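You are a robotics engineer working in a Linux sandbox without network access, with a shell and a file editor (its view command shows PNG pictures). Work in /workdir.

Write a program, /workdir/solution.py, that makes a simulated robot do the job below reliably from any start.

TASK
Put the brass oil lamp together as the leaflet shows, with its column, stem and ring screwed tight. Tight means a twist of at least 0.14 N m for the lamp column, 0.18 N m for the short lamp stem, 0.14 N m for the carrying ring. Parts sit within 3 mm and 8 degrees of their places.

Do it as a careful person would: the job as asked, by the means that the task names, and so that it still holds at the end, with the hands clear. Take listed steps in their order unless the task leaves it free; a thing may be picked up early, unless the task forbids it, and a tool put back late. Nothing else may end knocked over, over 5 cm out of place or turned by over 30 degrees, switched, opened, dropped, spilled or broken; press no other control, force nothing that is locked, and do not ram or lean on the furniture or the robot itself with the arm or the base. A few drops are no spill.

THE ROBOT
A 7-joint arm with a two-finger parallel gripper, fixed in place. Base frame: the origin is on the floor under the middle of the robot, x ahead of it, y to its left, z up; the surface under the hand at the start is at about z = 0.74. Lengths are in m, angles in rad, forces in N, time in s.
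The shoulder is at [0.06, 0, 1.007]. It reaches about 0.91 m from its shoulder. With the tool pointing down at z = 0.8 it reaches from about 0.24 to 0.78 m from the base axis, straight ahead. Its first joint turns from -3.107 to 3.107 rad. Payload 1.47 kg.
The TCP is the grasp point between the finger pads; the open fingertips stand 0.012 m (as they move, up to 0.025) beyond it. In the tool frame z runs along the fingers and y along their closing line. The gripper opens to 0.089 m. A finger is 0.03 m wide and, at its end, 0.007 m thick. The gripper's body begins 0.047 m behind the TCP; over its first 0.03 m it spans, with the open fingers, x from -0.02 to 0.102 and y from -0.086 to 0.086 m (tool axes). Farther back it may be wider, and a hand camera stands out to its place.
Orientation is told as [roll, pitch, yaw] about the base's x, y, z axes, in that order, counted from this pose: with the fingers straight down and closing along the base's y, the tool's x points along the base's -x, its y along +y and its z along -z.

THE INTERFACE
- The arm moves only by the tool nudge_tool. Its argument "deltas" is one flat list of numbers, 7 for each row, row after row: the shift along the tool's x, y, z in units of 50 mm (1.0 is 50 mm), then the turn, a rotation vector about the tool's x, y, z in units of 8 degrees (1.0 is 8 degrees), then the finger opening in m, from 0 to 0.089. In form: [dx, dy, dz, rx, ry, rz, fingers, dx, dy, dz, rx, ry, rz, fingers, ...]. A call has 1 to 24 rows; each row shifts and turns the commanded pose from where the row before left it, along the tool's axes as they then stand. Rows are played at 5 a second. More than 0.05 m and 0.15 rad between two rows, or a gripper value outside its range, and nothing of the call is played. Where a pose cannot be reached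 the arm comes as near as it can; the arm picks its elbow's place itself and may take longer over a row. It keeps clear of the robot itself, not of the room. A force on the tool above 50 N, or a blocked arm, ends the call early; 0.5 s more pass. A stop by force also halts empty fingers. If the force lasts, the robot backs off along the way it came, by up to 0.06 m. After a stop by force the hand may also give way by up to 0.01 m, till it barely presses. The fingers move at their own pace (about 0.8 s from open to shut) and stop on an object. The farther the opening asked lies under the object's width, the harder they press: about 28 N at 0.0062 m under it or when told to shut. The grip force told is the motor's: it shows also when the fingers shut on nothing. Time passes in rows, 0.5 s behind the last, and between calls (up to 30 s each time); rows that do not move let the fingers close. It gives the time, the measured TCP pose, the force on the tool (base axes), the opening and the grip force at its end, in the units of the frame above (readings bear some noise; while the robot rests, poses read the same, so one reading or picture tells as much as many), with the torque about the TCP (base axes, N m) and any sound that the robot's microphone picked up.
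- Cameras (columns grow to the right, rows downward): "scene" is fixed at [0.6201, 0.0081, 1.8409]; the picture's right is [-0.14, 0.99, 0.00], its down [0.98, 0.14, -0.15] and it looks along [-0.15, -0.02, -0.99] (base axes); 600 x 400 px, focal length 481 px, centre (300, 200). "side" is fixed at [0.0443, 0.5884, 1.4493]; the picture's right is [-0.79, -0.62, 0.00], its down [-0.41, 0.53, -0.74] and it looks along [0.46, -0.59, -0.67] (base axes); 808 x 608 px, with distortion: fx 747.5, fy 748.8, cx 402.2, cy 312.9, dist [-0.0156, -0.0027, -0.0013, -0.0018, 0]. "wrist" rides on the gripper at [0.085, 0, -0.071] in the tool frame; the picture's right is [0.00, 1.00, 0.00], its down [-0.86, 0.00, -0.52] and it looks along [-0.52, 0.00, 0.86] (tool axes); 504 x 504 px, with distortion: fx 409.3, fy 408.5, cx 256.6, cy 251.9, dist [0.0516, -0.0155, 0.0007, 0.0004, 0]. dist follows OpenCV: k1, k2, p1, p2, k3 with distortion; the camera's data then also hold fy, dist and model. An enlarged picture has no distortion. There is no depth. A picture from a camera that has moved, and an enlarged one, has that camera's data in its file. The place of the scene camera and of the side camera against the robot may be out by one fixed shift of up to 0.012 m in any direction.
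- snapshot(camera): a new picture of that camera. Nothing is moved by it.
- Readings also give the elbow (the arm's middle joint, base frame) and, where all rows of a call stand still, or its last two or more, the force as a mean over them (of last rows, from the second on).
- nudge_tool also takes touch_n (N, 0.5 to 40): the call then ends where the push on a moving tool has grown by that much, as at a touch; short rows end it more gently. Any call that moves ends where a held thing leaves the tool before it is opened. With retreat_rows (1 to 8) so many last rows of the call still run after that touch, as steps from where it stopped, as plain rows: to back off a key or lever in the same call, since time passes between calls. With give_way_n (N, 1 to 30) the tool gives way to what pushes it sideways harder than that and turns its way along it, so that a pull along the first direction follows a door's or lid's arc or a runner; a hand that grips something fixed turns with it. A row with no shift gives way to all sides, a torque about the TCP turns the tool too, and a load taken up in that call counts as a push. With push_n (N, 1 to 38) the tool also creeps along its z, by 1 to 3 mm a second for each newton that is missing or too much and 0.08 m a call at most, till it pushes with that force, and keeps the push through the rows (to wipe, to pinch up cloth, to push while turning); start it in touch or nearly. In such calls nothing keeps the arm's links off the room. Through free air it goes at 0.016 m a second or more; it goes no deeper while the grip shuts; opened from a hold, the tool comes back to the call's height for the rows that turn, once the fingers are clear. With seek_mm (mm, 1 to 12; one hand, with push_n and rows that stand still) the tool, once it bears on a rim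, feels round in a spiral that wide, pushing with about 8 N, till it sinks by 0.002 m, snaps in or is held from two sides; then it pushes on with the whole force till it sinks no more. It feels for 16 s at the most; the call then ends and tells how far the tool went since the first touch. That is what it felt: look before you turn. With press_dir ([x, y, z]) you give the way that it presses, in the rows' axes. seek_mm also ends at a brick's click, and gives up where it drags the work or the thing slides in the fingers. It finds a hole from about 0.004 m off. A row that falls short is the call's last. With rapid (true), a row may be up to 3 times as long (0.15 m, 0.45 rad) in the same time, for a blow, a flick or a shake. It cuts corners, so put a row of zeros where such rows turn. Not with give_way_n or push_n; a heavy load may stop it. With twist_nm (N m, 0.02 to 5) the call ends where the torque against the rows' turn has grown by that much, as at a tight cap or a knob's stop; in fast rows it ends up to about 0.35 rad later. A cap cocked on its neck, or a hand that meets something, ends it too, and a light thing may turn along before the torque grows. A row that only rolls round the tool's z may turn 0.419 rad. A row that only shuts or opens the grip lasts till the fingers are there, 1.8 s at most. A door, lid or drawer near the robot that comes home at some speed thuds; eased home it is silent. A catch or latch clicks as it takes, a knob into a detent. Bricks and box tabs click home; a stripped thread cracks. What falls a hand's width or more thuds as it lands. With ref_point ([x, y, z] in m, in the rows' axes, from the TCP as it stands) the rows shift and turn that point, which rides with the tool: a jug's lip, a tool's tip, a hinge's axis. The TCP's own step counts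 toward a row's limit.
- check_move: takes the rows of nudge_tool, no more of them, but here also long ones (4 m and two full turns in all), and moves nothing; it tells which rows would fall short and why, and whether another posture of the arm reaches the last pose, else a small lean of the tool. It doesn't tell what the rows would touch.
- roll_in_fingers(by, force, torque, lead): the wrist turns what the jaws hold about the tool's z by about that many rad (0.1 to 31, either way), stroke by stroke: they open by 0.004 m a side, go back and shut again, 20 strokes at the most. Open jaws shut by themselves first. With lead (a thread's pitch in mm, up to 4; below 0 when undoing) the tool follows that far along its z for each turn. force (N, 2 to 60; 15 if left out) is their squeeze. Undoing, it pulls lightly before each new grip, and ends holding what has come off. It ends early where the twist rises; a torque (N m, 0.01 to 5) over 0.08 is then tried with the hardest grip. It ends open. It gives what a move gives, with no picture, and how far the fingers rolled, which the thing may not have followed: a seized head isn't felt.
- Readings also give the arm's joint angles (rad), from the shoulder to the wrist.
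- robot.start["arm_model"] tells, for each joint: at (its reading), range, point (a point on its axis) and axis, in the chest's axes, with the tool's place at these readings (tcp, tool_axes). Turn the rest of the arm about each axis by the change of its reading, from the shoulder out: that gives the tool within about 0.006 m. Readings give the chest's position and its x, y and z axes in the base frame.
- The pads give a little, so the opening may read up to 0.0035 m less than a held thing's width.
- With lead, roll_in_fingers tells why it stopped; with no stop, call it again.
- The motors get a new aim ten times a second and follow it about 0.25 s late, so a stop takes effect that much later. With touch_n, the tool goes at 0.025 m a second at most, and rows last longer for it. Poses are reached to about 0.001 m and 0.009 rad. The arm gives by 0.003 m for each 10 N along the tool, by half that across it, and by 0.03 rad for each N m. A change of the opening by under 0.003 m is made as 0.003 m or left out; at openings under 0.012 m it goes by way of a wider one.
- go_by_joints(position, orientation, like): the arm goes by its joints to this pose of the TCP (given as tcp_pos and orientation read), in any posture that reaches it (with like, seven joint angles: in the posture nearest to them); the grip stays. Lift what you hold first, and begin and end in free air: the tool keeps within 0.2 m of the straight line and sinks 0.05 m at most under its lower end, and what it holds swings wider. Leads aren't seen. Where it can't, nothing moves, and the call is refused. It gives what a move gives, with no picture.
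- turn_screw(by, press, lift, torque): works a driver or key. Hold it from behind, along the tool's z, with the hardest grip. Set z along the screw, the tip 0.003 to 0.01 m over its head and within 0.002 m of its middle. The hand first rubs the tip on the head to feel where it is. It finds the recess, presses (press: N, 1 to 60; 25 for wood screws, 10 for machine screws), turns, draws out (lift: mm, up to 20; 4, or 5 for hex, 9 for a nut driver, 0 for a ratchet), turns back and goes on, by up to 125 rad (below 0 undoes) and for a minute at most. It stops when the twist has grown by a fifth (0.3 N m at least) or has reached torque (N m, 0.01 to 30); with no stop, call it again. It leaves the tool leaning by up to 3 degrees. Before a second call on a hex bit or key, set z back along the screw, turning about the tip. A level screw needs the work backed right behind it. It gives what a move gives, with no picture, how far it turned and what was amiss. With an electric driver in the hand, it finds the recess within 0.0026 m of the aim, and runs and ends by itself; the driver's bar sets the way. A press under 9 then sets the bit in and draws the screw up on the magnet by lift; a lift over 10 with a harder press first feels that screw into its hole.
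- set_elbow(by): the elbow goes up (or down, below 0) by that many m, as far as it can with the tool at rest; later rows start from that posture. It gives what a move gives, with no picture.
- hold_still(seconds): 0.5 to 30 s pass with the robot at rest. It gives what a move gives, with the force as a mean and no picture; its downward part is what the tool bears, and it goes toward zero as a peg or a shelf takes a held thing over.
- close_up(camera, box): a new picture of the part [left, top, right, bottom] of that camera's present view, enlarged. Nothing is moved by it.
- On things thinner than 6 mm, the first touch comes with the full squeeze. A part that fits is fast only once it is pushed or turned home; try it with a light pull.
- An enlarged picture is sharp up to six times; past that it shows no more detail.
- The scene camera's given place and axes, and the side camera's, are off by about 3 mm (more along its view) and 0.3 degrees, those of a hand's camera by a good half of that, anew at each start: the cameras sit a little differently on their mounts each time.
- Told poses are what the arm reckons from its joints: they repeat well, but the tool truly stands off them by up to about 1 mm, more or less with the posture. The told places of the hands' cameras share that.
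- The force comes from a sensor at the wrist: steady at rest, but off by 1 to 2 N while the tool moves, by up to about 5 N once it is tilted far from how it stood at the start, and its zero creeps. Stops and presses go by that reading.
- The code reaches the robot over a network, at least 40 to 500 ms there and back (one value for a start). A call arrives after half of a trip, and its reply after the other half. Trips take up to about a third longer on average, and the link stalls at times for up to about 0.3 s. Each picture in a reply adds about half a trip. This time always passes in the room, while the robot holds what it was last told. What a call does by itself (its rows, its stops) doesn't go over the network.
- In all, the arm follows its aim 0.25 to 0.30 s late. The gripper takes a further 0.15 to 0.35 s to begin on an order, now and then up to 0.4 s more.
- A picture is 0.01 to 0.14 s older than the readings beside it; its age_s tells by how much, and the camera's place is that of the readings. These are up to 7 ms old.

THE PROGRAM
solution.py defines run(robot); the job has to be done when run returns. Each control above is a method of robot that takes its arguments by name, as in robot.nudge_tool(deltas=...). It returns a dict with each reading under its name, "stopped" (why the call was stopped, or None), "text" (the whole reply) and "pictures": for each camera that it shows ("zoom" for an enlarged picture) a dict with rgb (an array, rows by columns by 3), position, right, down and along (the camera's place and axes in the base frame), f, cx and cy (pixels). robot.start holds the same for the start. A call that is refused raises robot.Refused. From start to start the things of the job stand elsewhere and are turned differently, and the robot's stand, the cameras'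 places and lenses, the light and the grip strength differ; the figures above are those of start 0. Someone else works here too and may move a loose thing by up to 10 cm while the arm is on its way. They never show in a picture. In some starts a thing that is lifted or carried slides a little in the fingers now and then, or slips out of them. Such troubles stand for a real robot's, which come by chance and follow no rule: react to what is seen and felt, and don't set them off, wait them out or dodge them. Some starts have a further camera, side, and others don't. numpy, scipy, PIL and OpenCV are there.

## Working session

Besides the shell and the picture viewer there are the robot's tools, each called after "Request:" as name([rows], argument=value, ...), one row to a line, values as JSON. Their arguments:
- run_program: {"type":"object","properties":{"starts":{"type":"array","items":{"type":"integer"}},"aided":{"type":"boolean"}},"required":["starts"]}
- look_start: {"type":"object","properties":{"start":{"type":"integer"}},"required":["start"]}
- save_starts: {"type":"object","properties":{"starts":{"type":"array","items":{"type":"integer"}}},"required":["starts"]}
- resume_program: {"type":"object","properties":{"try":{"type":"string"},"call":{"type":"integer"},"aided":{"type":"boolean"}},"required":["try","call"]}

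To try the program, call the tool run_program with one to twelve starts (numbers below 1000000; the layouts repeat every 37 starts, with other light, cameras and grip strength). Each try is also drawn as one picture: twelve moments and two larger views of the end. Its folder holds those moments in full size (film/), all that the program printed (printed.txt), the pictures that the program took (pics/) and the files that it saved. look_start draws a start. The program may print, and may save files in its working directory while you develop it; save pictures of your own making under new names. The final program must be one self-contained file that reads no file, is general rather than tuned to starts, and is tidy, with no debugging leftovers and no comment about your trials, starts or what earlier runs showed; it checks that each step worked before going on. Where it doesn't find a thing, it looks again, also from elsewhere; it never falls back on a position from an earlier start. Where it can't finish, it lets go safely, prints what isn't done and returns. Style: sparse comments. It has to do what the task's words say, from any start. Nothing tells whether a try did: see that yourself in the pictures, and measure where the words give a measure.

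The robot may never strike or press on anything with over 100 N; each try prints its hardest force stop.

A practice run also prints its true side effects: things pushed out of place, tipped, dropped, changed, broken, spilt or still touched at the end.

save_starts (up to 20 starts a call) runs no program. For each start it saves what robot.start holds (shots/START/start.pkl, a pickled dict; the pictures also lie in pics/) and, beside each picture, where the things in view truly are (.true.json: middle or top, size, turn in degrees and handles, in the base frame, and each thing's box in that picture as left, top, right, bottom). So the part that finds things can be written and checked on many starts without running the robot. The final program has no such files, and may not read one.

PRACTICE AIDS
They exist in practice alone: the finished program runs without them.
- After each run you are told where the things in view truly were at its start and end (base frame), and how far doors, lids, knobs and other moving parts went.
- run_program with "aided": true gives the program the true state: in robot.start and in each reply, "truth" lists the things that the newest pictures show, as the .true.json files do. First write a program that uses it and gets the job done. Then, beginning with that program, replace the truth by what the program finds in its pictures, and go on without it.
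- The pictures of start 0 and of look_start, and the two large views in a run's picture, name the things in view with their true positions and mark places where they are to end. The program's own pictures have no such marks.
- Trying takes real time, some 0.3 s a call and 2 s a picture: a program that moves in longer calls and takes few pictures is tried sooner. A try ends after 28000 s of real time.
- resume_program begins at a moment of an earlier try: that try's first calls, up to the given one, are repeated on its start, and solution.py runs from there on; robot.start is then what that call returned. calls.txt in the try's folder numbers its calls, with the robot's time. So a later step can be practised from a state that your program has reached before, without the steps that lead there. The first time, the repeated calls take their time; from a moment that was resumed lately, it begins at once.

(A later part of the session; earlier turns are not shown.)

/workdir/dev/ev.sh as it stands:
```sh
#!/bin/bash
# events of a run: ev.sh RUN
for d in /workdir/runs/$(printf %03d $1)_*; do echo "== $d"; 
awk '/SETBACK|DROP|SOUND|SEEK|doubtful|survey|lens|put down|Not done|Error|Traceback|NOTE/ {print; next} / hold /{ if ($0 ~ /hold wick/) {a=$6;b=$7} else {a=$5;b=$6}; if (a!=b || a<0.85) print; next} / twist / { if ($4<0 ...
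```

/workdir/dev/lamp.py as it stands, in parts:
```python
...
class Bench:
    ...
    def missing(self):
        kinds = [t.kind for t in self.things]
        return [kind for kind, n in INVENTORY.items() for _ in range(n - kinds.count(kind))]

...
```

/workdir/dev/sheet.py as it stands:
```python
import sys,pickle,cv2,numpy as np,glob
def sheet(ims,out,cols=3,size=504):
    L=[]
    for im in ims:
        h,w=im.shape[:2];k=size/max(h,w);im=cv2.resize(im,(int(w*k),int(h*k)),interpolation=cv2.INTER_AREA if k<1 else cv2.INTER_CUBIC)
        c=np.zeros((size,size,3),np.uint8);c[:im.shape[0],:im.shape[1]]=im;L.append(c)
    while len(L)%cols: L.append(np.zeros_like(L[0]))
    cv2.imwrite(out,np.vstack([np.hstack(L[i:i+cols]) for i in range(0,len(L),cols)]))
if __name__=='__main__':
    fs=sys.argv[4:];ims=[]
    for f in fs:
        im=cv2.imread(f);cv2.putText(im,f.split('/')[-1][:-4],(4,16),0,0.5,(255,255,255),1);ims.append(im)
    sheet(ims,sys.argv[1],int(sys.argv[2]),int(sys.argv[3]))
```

```bash
cd /workdir; dev/ev.sh 60 | grep -av "twist\|NOTE table\|NOTE posture\|lens\|NOTE tipped\|NOTE tight" | cut -c1-200
```

```text
== /workdir/runs/060_start43
 14.7 c17 survey; missing ['column'] #1
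 26.5 c21 doubtful [] #2
 67.3 c45 survey; missing ['column'] #4
 77.0 c48 doubtful [] #5
 79.3 c50 doubtful [] #6
 82.3 c52 doubtful [] #7
 85.5 c54 doubtful [] #8
 90.0 c56 doubtful [] #9
 92.0 c58 doubtful [] #10
 95.3 c60 doubtful [] #11
 97.8 c62 doubtful [] #12
 101.1 c64 doubtful [] #13
 103.3 c66 doubtful [] #14
 106.8 c68 doubtful [] #15
 110.0 c70 doubtful [] #16
 112.8 c72 doubtful [] #17
 116.0 c74 doubtful [] #18
 118.6 c76 doubtful [] #19
 120.7 c78 doubtful [] #20
 122.9 c80 doubtful [] #21
 125.1 c82 doubtful [] #22
 128.1 c84 doubtful [] #23
 130.3 c86 doubtful [] #24
 130.3 c86 SETBACK no column is to be found 
 138.0 c92 NOTE astray column 0.1333 [-0.001 -0.005 0.002] [-3.986 -0.978 -0.687] #27
 138.0 c92 SETBACK the column does not sit in its place 
 149.1 c103 survey; missing ['column'] #28
 158.8 c106 doubtful [] #29
 161.2 c108 doubtful [] #30
 164.8 c110 doubtful [] #31
 167.9 c112 doubtful [] #32
 172.4 c114 doubtful [] #33
 174.3 c116 doubtful [] #34
 176.8 c118 doubtful [] #35
 179.2 c120 doubtful [] #36
 182.3 c122 doubtful [] #37
 185.5 c124 doubtful [] #38
 189.0 c126 doubtful [('stem', 0.51, array([0.347, -0.256, 0.762])), ('column', 0.77, array([0.372, -0.272, 0.761]))] #39
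 209.9 c136 DROP time_s: 209.9
 209.9 c136 SETBACK the column slipped out of the fingers 
 219.7 c147 survey; missing ['column'] #42
 229.7 c150 doubtful [] #43
 232.0 c152 doubtful [] #44
 234.9 c154 doubtful [] #45
 237.2 c156 doubtful [] #46
 240.9 c158 doubtful [] #47
 243.1 c160 doubtful [] #48
 245.5 c162 doubtful [] #49
 247.8 c164 doubtful [] #50
 250.7 c166 doubtful [] #51
 252.8 c168 doubtful [] #52
 256.4 c170 doubtful [] #53
 259.6 c172 doubtful [] #54
 262.3 c174 doubtful [] #55
 264.8 c176 doubtful [] #56
 267.9 c178 doubtful [] #57
 270.2 c180 doubtful [] #58
 273.2 c182 doubtful [] #59
 276.2 c184 doubtful [('font', 0.5, array([0.4 , 0.181, 0.758])), ('column', 0.45, array([0.416, 0.19 , 0.762]))] #60
 282.6 c187 doubtful [('column', 0.42, array([0.416, 0.19 , 0.762]))] #61
 282.6 c188 SETBACK the column cannot be made out 
 296.5 c199 survey; missing ['column'] #63
 305.7 c201 doubtful [] #64
 308.7 c203 doubtful [] #65
 311.3 c205 doubtful [] #66
 314.4 c207 doubtful [] #67
 319.0 c209 doubtful [] #68
 320.9 c211 doubtful [] #69
 323.8 c213 doubtful [] #70
 326.0 c215 doubtful [] #71
 329.2 c217 doubtful [] #72
 331.4 c219 doubtful [] #73
 334.8 c221 doubtful [] #74
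 337.4 c223 doubtful [] #75
 340.8 c225 doubtful [] #76
 344.0 c227 doubtful [] #77
 346.4 c229 doubtful [] #78
 348.4 c231 doubtful [] #79
 350.5 c233 doubtful [] #80
 352.7 c235 doubtful [] #81
 354.9 c237 doubtful [] #82
 357.2 c239 doubtful [] #83
 357.2 c239 SETBACK no column is to be found 
 364.9 c245 NOTE astray column 0.1337 [0.002 -0.005 0.002] [-3.757 -3.23 -0.526] #86
 364.9 c245 SETBACK the column does not sit in its place 
 377.9 c256 survey; missing ['column'] #87
 389.5 c259 doubtful [] #88
 392.4 c261 doubtful [] #89
 395.2 c263 doubtful [] #90
 397.6 c265 doubtful [] #91
 401.4 c267 doubtful [] #92
 403.4 c269 doubtful [] #93
 406.6 c271 doubtful [] #94
 409.0 c273 doubtful [] #95
 411.6 c275 doubtful [] #96
 414.5 c277 doubtful [] #97
 417.3 c279 doubtful [('stem', 0.52, array([0.348, -0.264, 0.763])), ('column', 0.8, array([0.379, -0.275, 0.762]))] #98
 576.5 c367 SEEK 53.53 -0.5687 [0.392 0.215 -0.569] stopped in row 2: it sank and bears again, or is held from two sides; the commanded pose is now the measured one 
 610.8 c394 SEEK 31.22 19.72 [-0.613 -0.048 19.723] stopped in row 2: it sank and bears again, or is held from two sides; the commanded pose is now the measured one 
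 623.1 c403 doubtful [('stem', 0.0, array([0.349, -0.265, 0.763]))] #120
 623.1 c403 SETBACK the stem cannot be made out 
 633.3 c414 survey; missing [] #121
 676.0 c438 SEEK 7.897 -0.2524 [0.049 -0.473 -0.252] stopped in row 2: it sank and bears again, or is held from two sides; the commanded pose is now the measured one 
 785.1 c500 hold ring 0.7315 0.943 [-1.042 0.512 -1.575] [3.835 0.913 -2.637] 0.0477 #133
 785.1 c500 SETBACK the ring has shifted in the fingers 
 963.5 c611 put down wick holder [0.478 0.204 0.759] 
1030.1 c661 put down wick holder [0.485 0.188 0.759] 
1236.4 c808 NOTE inspect [] 
== /workdir/runs/060_start45
 14.9 c17 survey; missing [] #1
 288.2 c176 SEEK 9.715 1.3 [-1.327 -1.034 1.3] stopped in row 2: it sank and bears again, or is held from two sides; the commanded pose is now the measured one 
 774.0 c493 NOTE inspect [] 
== /workdir/runs/060_start53
 12.4 c17 survey; missing [] #1
 48.4 c35 SETBACK the foot was not seen from all round 
 52.0 c38 doubtful [('foot', 0.06, array([0.397, -0.155, 0.763])), ('foot', 0.91, array([0.366, -0.106, 0.763]))] #3
 81.2 c54 NOTE vet ring [0.542 -0.553 0.749] inf inf 
 85.7 c55 NOTE ways [[-0.012, -0.147, -0.032, 0.0], [-0.012, -0.15, 0.007, 0.0], [-0.012, -0.133, 0.024, 0.0], [-0.013, -0.135, -0.011, 0.0]] 
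 87.3 c56 NOTE drag ring [0.544 -0.537 0.762] [-0.147 -0.032 0.] 20 
 216.1 c136 hold font 0.335 0.954 [-0.159 0.04 5.109] [-0.233 -0.054 -3.79] 0.0795 #16
 216.1 c136 SETBACK the font has shifted in the fingers 
 268.4 c174 SEEK 31.51 -0.1811 [-0.284 -0.358 -0.181] stopped in row 2: it sank and bears again, or is held from two sides; the commanded pose is now the measured one 
 309.0 c204 SEEK 7.795 -0.2478 [0.836 -0.351 -0.248] stopped in row 2: it sank and bears again, or is held from two sides; the commanded pose is now the measured one 
 379.0 c245 doubtful [('ring', 0.17, array([0.396, -0.585, 0.749]))] #35
 379.0 c245 SETBACK the ring cannot be made out 
 388.4 c256 survey; missing [] #36
 412.0 c269 NOTE refused [-0.874 1.19 -0.01 0.429 -0.012 1.382 0.4] [-0.904 0.455 0.065 1.736 0.75 2.428 -2.57] 2 
 412.0 c269 NOTE refused [-0.874 1.19 -0.01 0.429 -0.012 1.382 0.4] [-0.889 0.822 0.028 1.082 0.369 1.905 -1.085] 1 
 677.0 c457 NOTE refused [-0.237 -0.721 -0.272 2.684 -0.18 1.178 -1.278] [-0.019 -1.199 0.041 2.492 -0.786 1.184 -1.372] 2 
 707.3 c482 hold shade 0.3584 0.9462 [-1.163 0.315 -4.104] [-0.626 -0.532 0.298] 0.0552 #75
 707.3 c482 SETBACK the shade has shifted in the fingers 
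 742.8 c514 hold shade 0.2909 0.9981 [0.055 0.327 -10.158] [-0.47 -0.717 0.161] 0.0552 #84
 742.8 c514 SETBACK the shade has shifted in the fingers 
 781.4 c545 NOTE inspect [] 
== /workdir/runs/060_start55
 12.0 c17 survey; missing [] #1
 63.8 c46 hold column 0.469 0.9662 [5.12 -0.237 -4.781] [-0.142 -13.919 0.165] 0.0336 #5
 184.8 c121 SEEK 67.09 1.291 [-0.162 1.16 1.291] stopped in row 2: it sank and bears again, or is held from two sides; the commanded pose is now the measured one 
 267.9 c181 SEEK 6.966 0.05328 [-0.599 0.317 0.053] stopped in row 2: it sank and bears again, or is held from two sides; the commanded pose is now the measured one 
 626.2 c428 put down wick holder [0.365 0.391 0.759] 
 748.0 c531 NOTE inspect [] 
== /workdir/runs/060_start77
 16.8 c17 survey; missing [] #1
 65.0 c38 NOTE vet stem [0.674 0.382 0.754] 4.317 0.6898 
 93.2 c51 put down stem [0.209 0.519 0.754] 
 101.8 c58 NOTE vet ring [0.836 0.279 0.751] 4.527 4.527 
 124.2 c70 NOTE refused [0.276 1.019 0.045 0.761 0.059 1.361 0.089] [-0.037 0.599 0.048 1.874 1.457 2.121 -2.515] 2 
 232.4 c127 doubtful [('stem', 0.51, array([0.209, 0.519, 0.754])), ('stem', 0.85, array([0.197, 0.519, 0.755]))] #14
 290.0 c148 SEEK 52.18 -0.6195 [-0.744 0.226 -0.619] None 
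 396.5 c204 SEEK 7.092 -0.4414 [-0.222 0.033 -0.441] None 
 507.8 c260 NOTE refused [0.288 1.115 0.051 0.761 0.295 0.63 2.503] [0.943 0.354 0.108 1.94 -0.782 0.987 -0.697] 2 
 507.8 c260 NOTE refused [0.288 1.115 0.051 0.761 0.295 0.63 2.503] [0.615 0.734 0.08 1.35 -0.244 0.809 0.903] 1 
 521.0 c266 put down ring [0.411 0.391 0.752] 
 843.7 c450 put down wick holder [0.425 0.379 0.759] 
1028.2 c568 NOTE inspect [] 
== /workdir/runs/060_start85
 12.7 c17 survey; missing [] #1
 52.6 c38 NOTE vet ring [0.584 -0.411 0.761] 2.267 2.267 
 275.4 c184 SEEK 30.32 -0.7766 [0.004 0.021 -0.777] stopped in row 2: it sank and bears again, or is held from two sides; the commanded pose is now the measured one 
 313.7 c214 SEEK 9.054 -0.2812 [0.303 0.621 -0.281] stopped in row 2: it sank and bears again, or is held from two sides; the commanded pose is now the measured one 
 601.9 c394 put down wick holder [0.459 -0.071 0.759] 
 666.5 c446 put down wick holder [0.578 -0.091 0.759] 
 716.9 c489 put down wick holder [0.574 -0.109 0.759] 
 847.9 c599 NOTE inspect [] 
```

View /workdir/runs/060_start43/film.png

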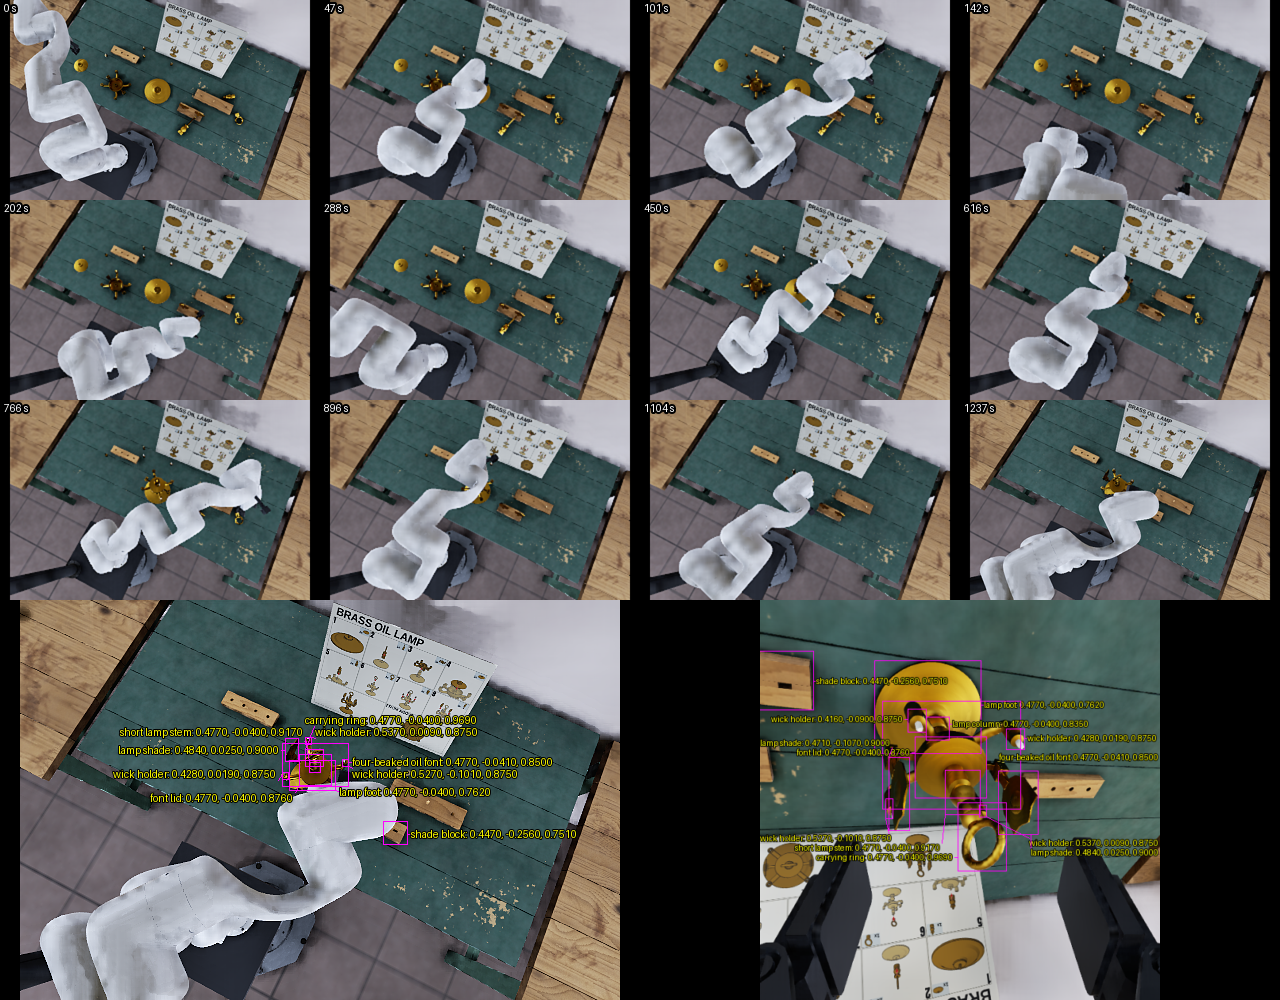

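```bash
cd /workdir && cat src/c_find.py; ls runs/060_start43/dbg | head -50
```

```text
# ---------------------------------------------------------------- finding things

CELL = 1.25 * MM
PLANE = TABLE + 0.012
INVENTORY = {'leaflet': 1, 'shade block': 1, 'peg board': 1, 'wick block': 1, 'foot': 1, 'font': 1, 'lid': 1,
             'column': 1, 'stem': 1, 'ring': 1, 'shade': 2, 'wick holder': 4}
LYING = {'column': 93, 'stem': 88, 'ring': 99, 'wick holder': 90, 'shade': 91.5}
PERIOD = {'font': np.pi, 'shade block': np.pi, 'peg board': np.pi, 'wick block': np.pi, 'leaflet': 2 * np.pi}


def on_table(kind, T):
    """The pose T, raised or lowered till the thing rests on the table."""
    return shift((TABLE - apply(T, SHAPES[kind].corners)[:, 2].min()) * Z) @ T


def rest_poses(kind):
    """The ways a thing can rest, round the origin, each with the angle after which it looks the same."""
    poses = [] if kind in ('ring', 'shade') else [(np.eye(4), PERIOD.get(kind, 0))]
    if kind in LYING:
        poses.append((turn(LYING[kind] * DEG * X) @ shift(-SHAPES[kind].centre), 2 * np.pi))
    if kind == 'shade':
        poses.append((turn(68.4 * DEG * Y) @ shift(-SHAPES[kind].centre), 2 * np.pi))
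    return [(on_table(kind, T), period) for T, period in poses]


def shades_in(block):
    return [Thing('shade', block.T @ shift((x * MM, 0, 6 * MM))) for x in (-45, 45)]


def plan_view(pics):
    """Pictures taken from one place, redrawn as one that looks straight down on the table."""
    eye = pics[0].eye
    rims = np.vstack([pic.on_plane(BOX_CORNERS[:4, 1:] * pic.seen.shape[::-1], PLANE) for pic in pics])[:, :2]
    low, high = np.maximum(rims.min(0), (-0.1, -0.95)), np.minimum(rims.max(0), (1.15, 0.95))
    rows, columns = np.maximum((high - low) / CELL, 8).astype(int)
    view = Picture(np.zeros((rows, columns, 3), np.uint8), pose(np.c_[Y, X, -Z], eye), (eye[2] - PLANE) / CELL,
                   *((eye[:2] - low) / CELL)[::-1], seen=np.zeros((rows, columns), np.uint8))
    grid = view.on_plane(np.dstack(np.meshgrid(np.arange(columns), np.arange(rows))), PLANE).astype(np.float32)
    for pic in pics:
        uv = pic.project(grid).astype(np.float32)
        seen = cv2.remap(pic.seen, uv, None, cv2.INTER_NEAREST) > 0
        rgb = cv2.remap(pic.smooth(0.4 * pic.f / view.f), uv, None, cv2.INTER_LINEAR, borderMode=cv2.BORDER_REPLICATE)
        view.rgb[seen], view.seen[seen] = rgb[seen], 1
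    return view


def table_mask(view):
    green = ((likeness(view.rgb, 'table') > 0.5) & (view.seen > 0)).astype(np.uint8)
    n, labels, stats, _ = cv2.connectedComponentsWithStats(cv2.morphologyEx(green, cv2.MORPH_OPEN, disc(6)))
    mask = np.zeros_like(green)
    if n > 1:
        large = np.flatnonzero(stats[1:, 4] > 0.05 * stats[1:, 4].max()) + 1
        fill(mask, np.argwhere(np.isin(labels, large)[::3, ::3])[:, ::-1] * 3.0)
    return mask


def table_margins(view, things, places):
    """How far these places lie inside the part of the table that is seen to be bare, or to bear these things."""
    top = (likeness(view.rgb, 'table') > 0.5) & (view.seen > 0)
    for thing in things:
        top |= (grow(view.mask(thing.shape.pieces, thing.T), 8) > 0) & (thing.kind != 'leaflet')
    top = cv2.morphologyEx(np.pad(top, 12).astype(np.uint8), cv2.MORPH_CLOSE, disc(5))
    inside = cv2.distanceTransform(top, cv2.DIST_L2, 3) * CELL
    return cv2.remap(inside, (view.project(places[None]) + 12).astype(np.float32), None, cv2.INTER_NEAREST)[0]


def match(view, evidence, kind, T, reach):
    """Slides a thing's silhouette over the evidence by up to reach (cells); gives gain, quality and pose."""
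    shape = SHAPES[kind]
    outlines = [view.project(apply(T, piece)) for piece in shape.pieces]
    corner = np.floor(np.vstack(outlines).min(0)).astype(int) - 5
    body = np.zeros((np.vstack(outlines).max(0).astype(int) + 7 - corner)[::-1], np.uint8)
    for outline in outlines:
        fill(body, outline - corner)
    kernel = (body - 0.4 * (grow(body, 4) - grow(body, 1))).astype(np.float32)
    offset = np.float32([[1, 0, reach[0] - corner[0]], [0, 1, reach[1] - corner[1]]])
    window = cv2.warpAffine(evidence, offset, (body.shape[1] + 2 * int(reach[0]), body.shape[0] + 2 * int(reach[1])))
    _, gain, _, at = cv2.minMaxLoc(cv2.matchTemplate(window, kernel, cv2.TM_CCORR))
    du, dv = (np.array(at) - reach) * CELL
    T = shift((dv, du, 0)) @ T
    if kind == 'wick holder':
        wick, brass = (cv2.getRectSubPix(view.rgb, (n, n), view.project(apply(T, z * MM * Z)).tolist())
                       for n, z in ((4, 33), (10, 19)))
        white, yellow = likeness(wick, 'paper').mean(), ramp(yellowness(brass), 0.2, 0.36).mean()
        gain *= (0.3 + 0.7 * ramp(white, 0, 0.5)) * ramp(yellow, 0.1, 0.4)
    return gain, gain / abs(kernel).sum(), T


def best_match(view, evidence, kind, box):
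    left, top, width, height = box
    middle = view.on_plane((left + width / 2, top + height / 2), PLANE) * [1, 1, 0]
    reach = np.array([width, height]) // 2 + 2
    results = []
    for rest, period in rest_poses(kind):
        angles = np.arange(0, period, 10 * DEG) if period else [0]
        if kind == 'leaflet':
            angles = heading(middle) + np.arange(-70, 71, 7) * DEG
        gain, quality, T = max((match(view, evidence, kind, shift(middle) @ turn(a * Z) @ rest, reach) for a in angles),
                               key=lambda result: result[0])
        for step in (4, 2, 1):
            centre = apply(T, SHAPES[kind].centre)
            turns = [about(centre, turn(a * DEG * Z)) @ T for a in ((-step, 0, step) if period else (0,))]
            gain, quality, T = max((match(view, evidence, kind, T, np.array([12, 12])) for T in turns),
                                   key=lambda result: result[0])
        results.append((quality if kind == 'wick holder' else gain * quality * (gain > 0), quality, T))
    return max(results, key=lambda result: result[0])


def find(view, wanted, known):
    """Finds the wanted kinds of things in a plan view, leaving out what the known things account for."""
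    found, table = [], grow(table_mask(view), 8)
    for colour in ('paper', 'wood', 'brass', 'small brass'):
        kinds = [kind for kind in wanted if SHAPES[kind].colour == colour]
        if not kinds:
            continue
        like = likeness(view.rgb, colour)
        neutral = likeness(view.rgb, 'paper' if 'brass' in colour else 'brass')
        evidence = (like - (1 - like) * (1 - neutral)) * view.seen * table
        for thing in known + found:
            covered = grow(view.mask(thing.shape.pieces, thing.T), 3) > 0
            if thing.shape.colour != 'wood' or colour == 'wood':
                evidence[covered] = 0
            elif colour == 'small brass':
                evidence[covered] = likeness(view.rgb[covered], 'brass') * 2 - 1
        solid = cv2.morphologyEx((evidence > 0.3).astype(np.uint8), cv2.MORPH_OPEN, disc(1))
        n, labels, stats, _ = cv2.connectedComponentsWithStats(grow(solid, 4))
        areas = np.bincount(labels[solid > 0], minlength=n) * CELL ** 2
        options = {}
        while kinds:
            for blob, kind in itertools.product(range(1, n), set(kinds)):
                if (blob, kind) not in options and areas[blob] > 0.2 * SHAPES[kind].radius ** 2:
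                    options[blob, kind] = best_match(view, evidence, kind, stats[blob, :4])
            good = [key for key, result in options.items()
                    if key[1] in kinds and result[1] > (0.1 if colour == 'paper' else 0.42)]
            if not good:
                break
            blob, kind = max(good, key=lambda key: options[key][0])
            found.append(Thing(kind, options[blob, kind][2]))
            kinds.remove(kind)
            taken = grow(view.mask(found[-1].shape.pieces, found[-1].T), 2) > 0
            evidence[taken] = np.minimum(evidence[taken], 0)
            areas -= np.bincount(labels[taken & (solid > 0)], minlength=n) * CELL ** 2
            options = {key: result for key, result in options.items() if key[0] not in set(labels[taken]) | {blob}}
    return found


001_survey;missing.jpg
002.pkl
002_doubtful.jpg
003.pkl
003_locate_foot.jpg
004_survey;missing.jpg
005.pkl
005_doubtful.jpg
006.pkl
006_doubtful.jpg
007.pkl
007_doubtful.jpg
008.pkl
008_doubtful.jpg
009.pkl
009_doubtful.jpg
010.pkl
010_doubtful.jpg
011.pkl
011_doubtful.jpg
012.pkl
012_doubtful.jpg
013.pkl
013_doubtful.jpg
014.pkl
014_doubtful.jpg
015.pkl
015_doubtful.jpg
016.pkl
016_doubtful.jpg
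017.pkl
017_doubtful.jpg
018.pkl
018_doubtful.jpg
019.pkl
019_doubtful.jpg
020.pkl
020_doubtful.jpg
021.pkl
021_doubtful.jpg
022.pkl
022_doubtful.jpg
023.pkl
023_doubtful.jpg
024.pkl
024_doubtful.jpg
025.pkl
025_sits_column.jpg
026.pkl
026_sits_column.jpg
```

```bash
cd /workdir && cat dev/show.py dev/st.py; python3 dev/show.py 60:43 2 800 1 39 && echo ok
```

```text
import sys,glob
sys.path.insert(0,'/workdir/dev')
from sheet import sheet
import cv2
r,s=sys.argv[1].split(':');d=sorted(glob.glob(f'/workdir/runs/{int(r):03d}_start{s}')+glob.glob(f'/workdir/runs/{int(r):03d}_start{s}_*'))[0]
ims=[]
for n in sys.argv[4:]:
    a,b=(n.split('-')+[n])[:2]
    for k in range(int(a),int(b)+1):
        for f in glob.glob(f'{d}/dbg/{k:03d}_*.jpg'):
            im=cv2.imread(f);cv2.putText(im,f.split('/')[-1][:-4],(5,25),0,0.8,(255,255,255),2);ims.append(im)
sheet(ims,'/workdir/view/a.png',int(sys.argv[2]),int(sys.argv[3]))
"""load a saved job state offline"""
import sys,glob,pickle
sys.path.insert(0,'/workdir/dev')
src=open('/workdir/dev/lamp.py').read()
exec(src)
import types
dbg=open('/workdir/dev/dbg.py').read()
_J={}
exec(dbg[dbg.index('def _restore'):dbg.index('_run = run')])
np.set_printoptions(precision=3, suppress=True, linewidth=200)
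def rd(r,s): return sorted(glob.glob(f'/workdir/runs/{int(r):03d}_start{s}')+glob.glob(f'/workdir/runs/{int(r):03d}_start{s}_*'))[0]
def state(r,s,c):
    j=_restore(f'{rd(r,s)}/state_{c}.pkl',None)
    j.arm.__dict__.setdefault("shunned",[])
    return j
ok
```

View /workdir/view/a.png

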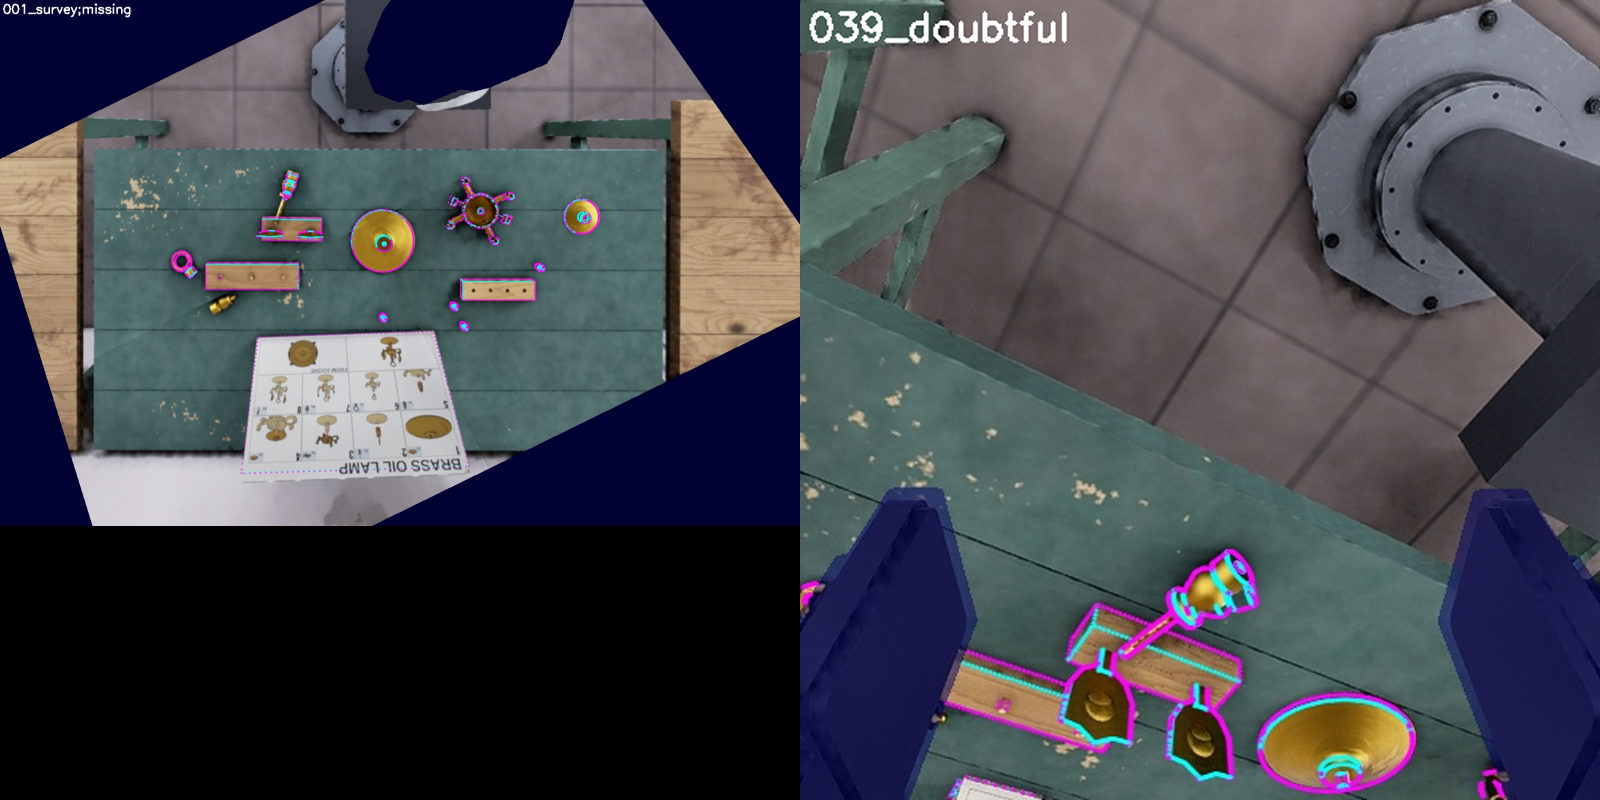

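```bash
cd /workdir && python3 - <<'E'
import cv2
im=cv2.imread('runs/060_start43/dbg/001_survey;missing.jpg'); print(im.shape)
h,w=im.shape[:2]
cv2.imwrite('view/b.png',cv2.resize(im[int(h*.25):int(h*.8),int(w*.05):int(w*.5)],None,fx=2,fy=2))
E
ls runs/060_start43/pics | head -20
```

```text
(1000, 1520, 3)
000_scene.json
000_scene.png
000_side.json
000_side.png
000_wrist.json
000_wrist.png
002_zoom.json
002_zoom.png
003_zoom.json
003_zoom.png
004_zoom.json
004_zoom.png
005_zoom.json
005_zoom.png
009_zoom.json
009_zoom.png
010_zoom.json
010_zoom.png
011_zoom.json
011_zoom.png
```

View /workdir/view/b.png

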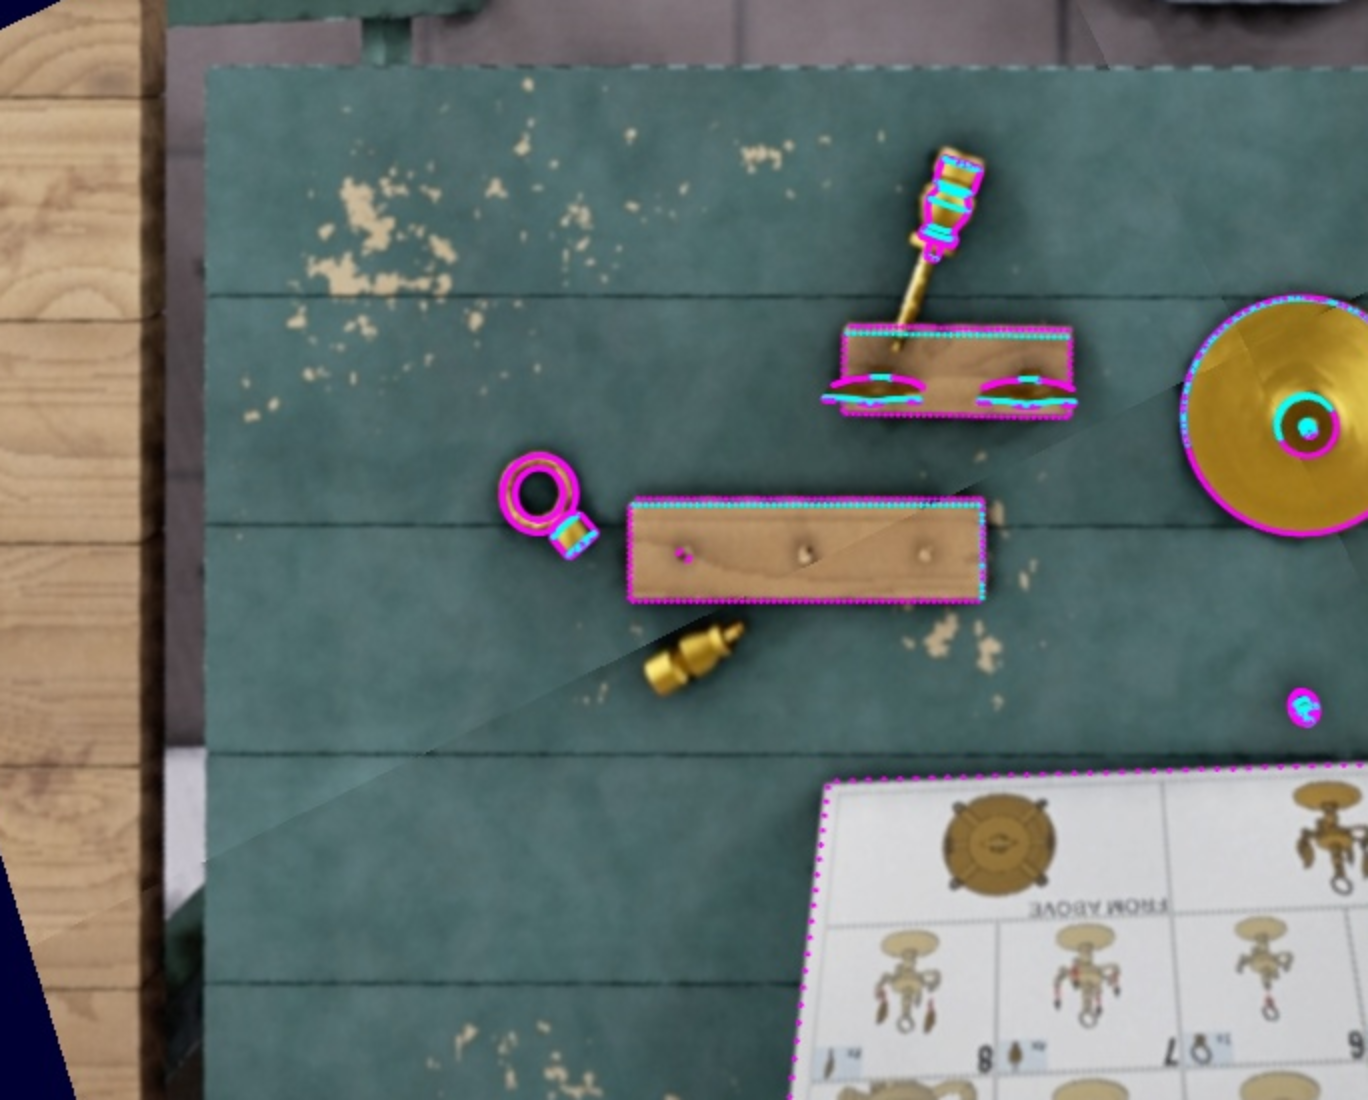

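```bash
cd /workdir && ls dev dev/tmp | head -120; ls shots; cat runs/060_start43/calls.txt | head -20; cat runs/060_start43/pics/002_zoom.json; head -c 1500 shots/6/pics/000_scene.true.json; sed -n 1,30p src/a_geom.py
```

```text
dev:
__pycache__
armfit.py
build.py
bundle.py
collect.py
dbg.py
dbgf.py
dbgf3.py
dl.py
ev.sh
ex.py
faults.py
faults2.py
faults3.py
found0.pkl
found1.pkl
found13.pkl
found14.pkl
found3.pkl
found4.pkl
found9.pkl
geo.pkl
grid.py
holdset.py
hook.py
l.sh
lamp.py
leaf.py
log.sh
params.pkl
resume.txt
sheet.py
show.py
st.py
sub.py
summ.py
t1.py
t10.py
t2.py
t3.py
t4.py
t5.py
t6.py
t7.py
t8.py
t9.py
tfit.py
thold.py
tmp
tplan.py
tscene.py
viz.py

dev/tmp:
far.py
ringseat.py
src_058
yaw.py
0
1
10
11
12
13
14
15
16
17
18
19
2
3
4
5
6
7
8
9
1 1.1 s nudge_tool
2 1.4 s close_up
3 1.7 s close_up
4 2.1 s close_up
5 2.4 s close_up
6 3.6 s nudge_tool
7 7.2 s go_by_joints
8 7.4 s close_up
9 7.8 s close_up
10 8.1 s close_up
11 8.5 s close_up
12 11.3 s go_by_joints
13 14.7 s go_by_joints
14 14.9 s close_up
15 15.3 s close_up
16 15.6 s close_up
17 15.9 s close_up
18 24.1 s go_by_joints
19 24.4 s close_up
20 26.5 s go_by_joints
{"position": [0.2054, -0.186, 1.8867], "right": [0.44, -0.898, 0.0], "down": [-0.8767, -0.4296, -0.2165], "along": [0.1944, 0.0953, -0.9763], "f": 822.4, "cx": 600.0, "cy": 400.0, "age_s": 0.017}{"time_s": 0.0, "things": [{"name": "lamp foot", "centre": [0.477, -0.04, 0.762], "size": [0.148, 0.148, 0.044], "yaw": -90.0, "tilt": 0, "foot_top_z": [0.74, 0.784], "box": [275, 158, 326, 208]}, {"name": "four-beaked oil font", "centre": [0.4, 0.183, 0.758], "size": [0.144, 0.131, 0.036], "yaw": -109.0, "tilt": 0, "foot_top_z": [0.74, 0.776], "box": [196, 122, 254, 179]}, {"name": "wick holder", "centre": [0.535, 0.325, 0.758], "size": [0.015, 0.015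, 0.037], "yaw": -2.0, "tilt": 0, "foot_top_z": [0.74, 0.777]}, {"name": "wick holder", "centre": [0.674, 0.147, 0.758], "size": [0.015, 0.015, 0.037], "yaw": 74.0, "tilt": 0, "foot_top_z": [0.74, 0.777]}, {"name": "wick holder", "centre": [0.654, -0.042, 0.758], "size": [0.015, 0.015, 0.037], "yaw": -16.0, "tilt": 0, "foot_top_z": [0.74, 0.777]}, {"name": "wick holder", "centre": [0.628, 0.123, 0.758], "size": [0.015, 0.015, 0.037], "yaw": -55.0, "tilt": 0, "foot_top_z": [0.74, 0.777]}, {"name": "font lid", "centre": [0.419, 0.434, 0.75], "size": [0.082, 0.082, 0.02], "yaw": 48.0, "tilt": 0, "foot_top_z": [0.74, 0.76], "box": [158, 86, 185, 111]}, {"name": "lamp shade", "centre": [0.447, -0.211, 0.793], "size": [0.056, 0.005, 0.095], "yaw": -91.0, "tilt": 0, "foot_top_z": [0.746, 0.841], "box": [334, 216, 351, 232]}, {"name": "lamp shade", "centre": [0.446, -0.301, 0.793], "size": [0.056, 0.005, 0.095], "yaw": -91.0, "tilt": 0, "foot_top_z": [0.746, 0.841], "box": [360, 239, 378, 255]}, {"name": "lamp column", "centre": [0.373, """Assembles the brass oil lamp: finds the parts, fits them in the leaflet's order and screws them tight."""
import contextlib
import itertools

import cv2
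import numpy as np
from scipy.spatial import ConvexHull, cKDTree
from scipy.spatial.transform import Rotation

MM = 0.001
DEG = np.pi / 180
TABLE = 0.74
X, Y, Z = np.eye(3)
DOWN = np.diag([-1.0, 1.0, -1.0, 1.0])
inverse = np.linalg.inv


class Setback(Exception):
    """A step did not work."""


class Missing(Setback):
    """A part is nowhere on the table."""


# ---------------------------------------------------------------- poses

def unit(v):
    v = np.asarray(v, float)
    return v / (np.linalg.norm(v, axis=-1, keepdims=True) + 1e-12)
```

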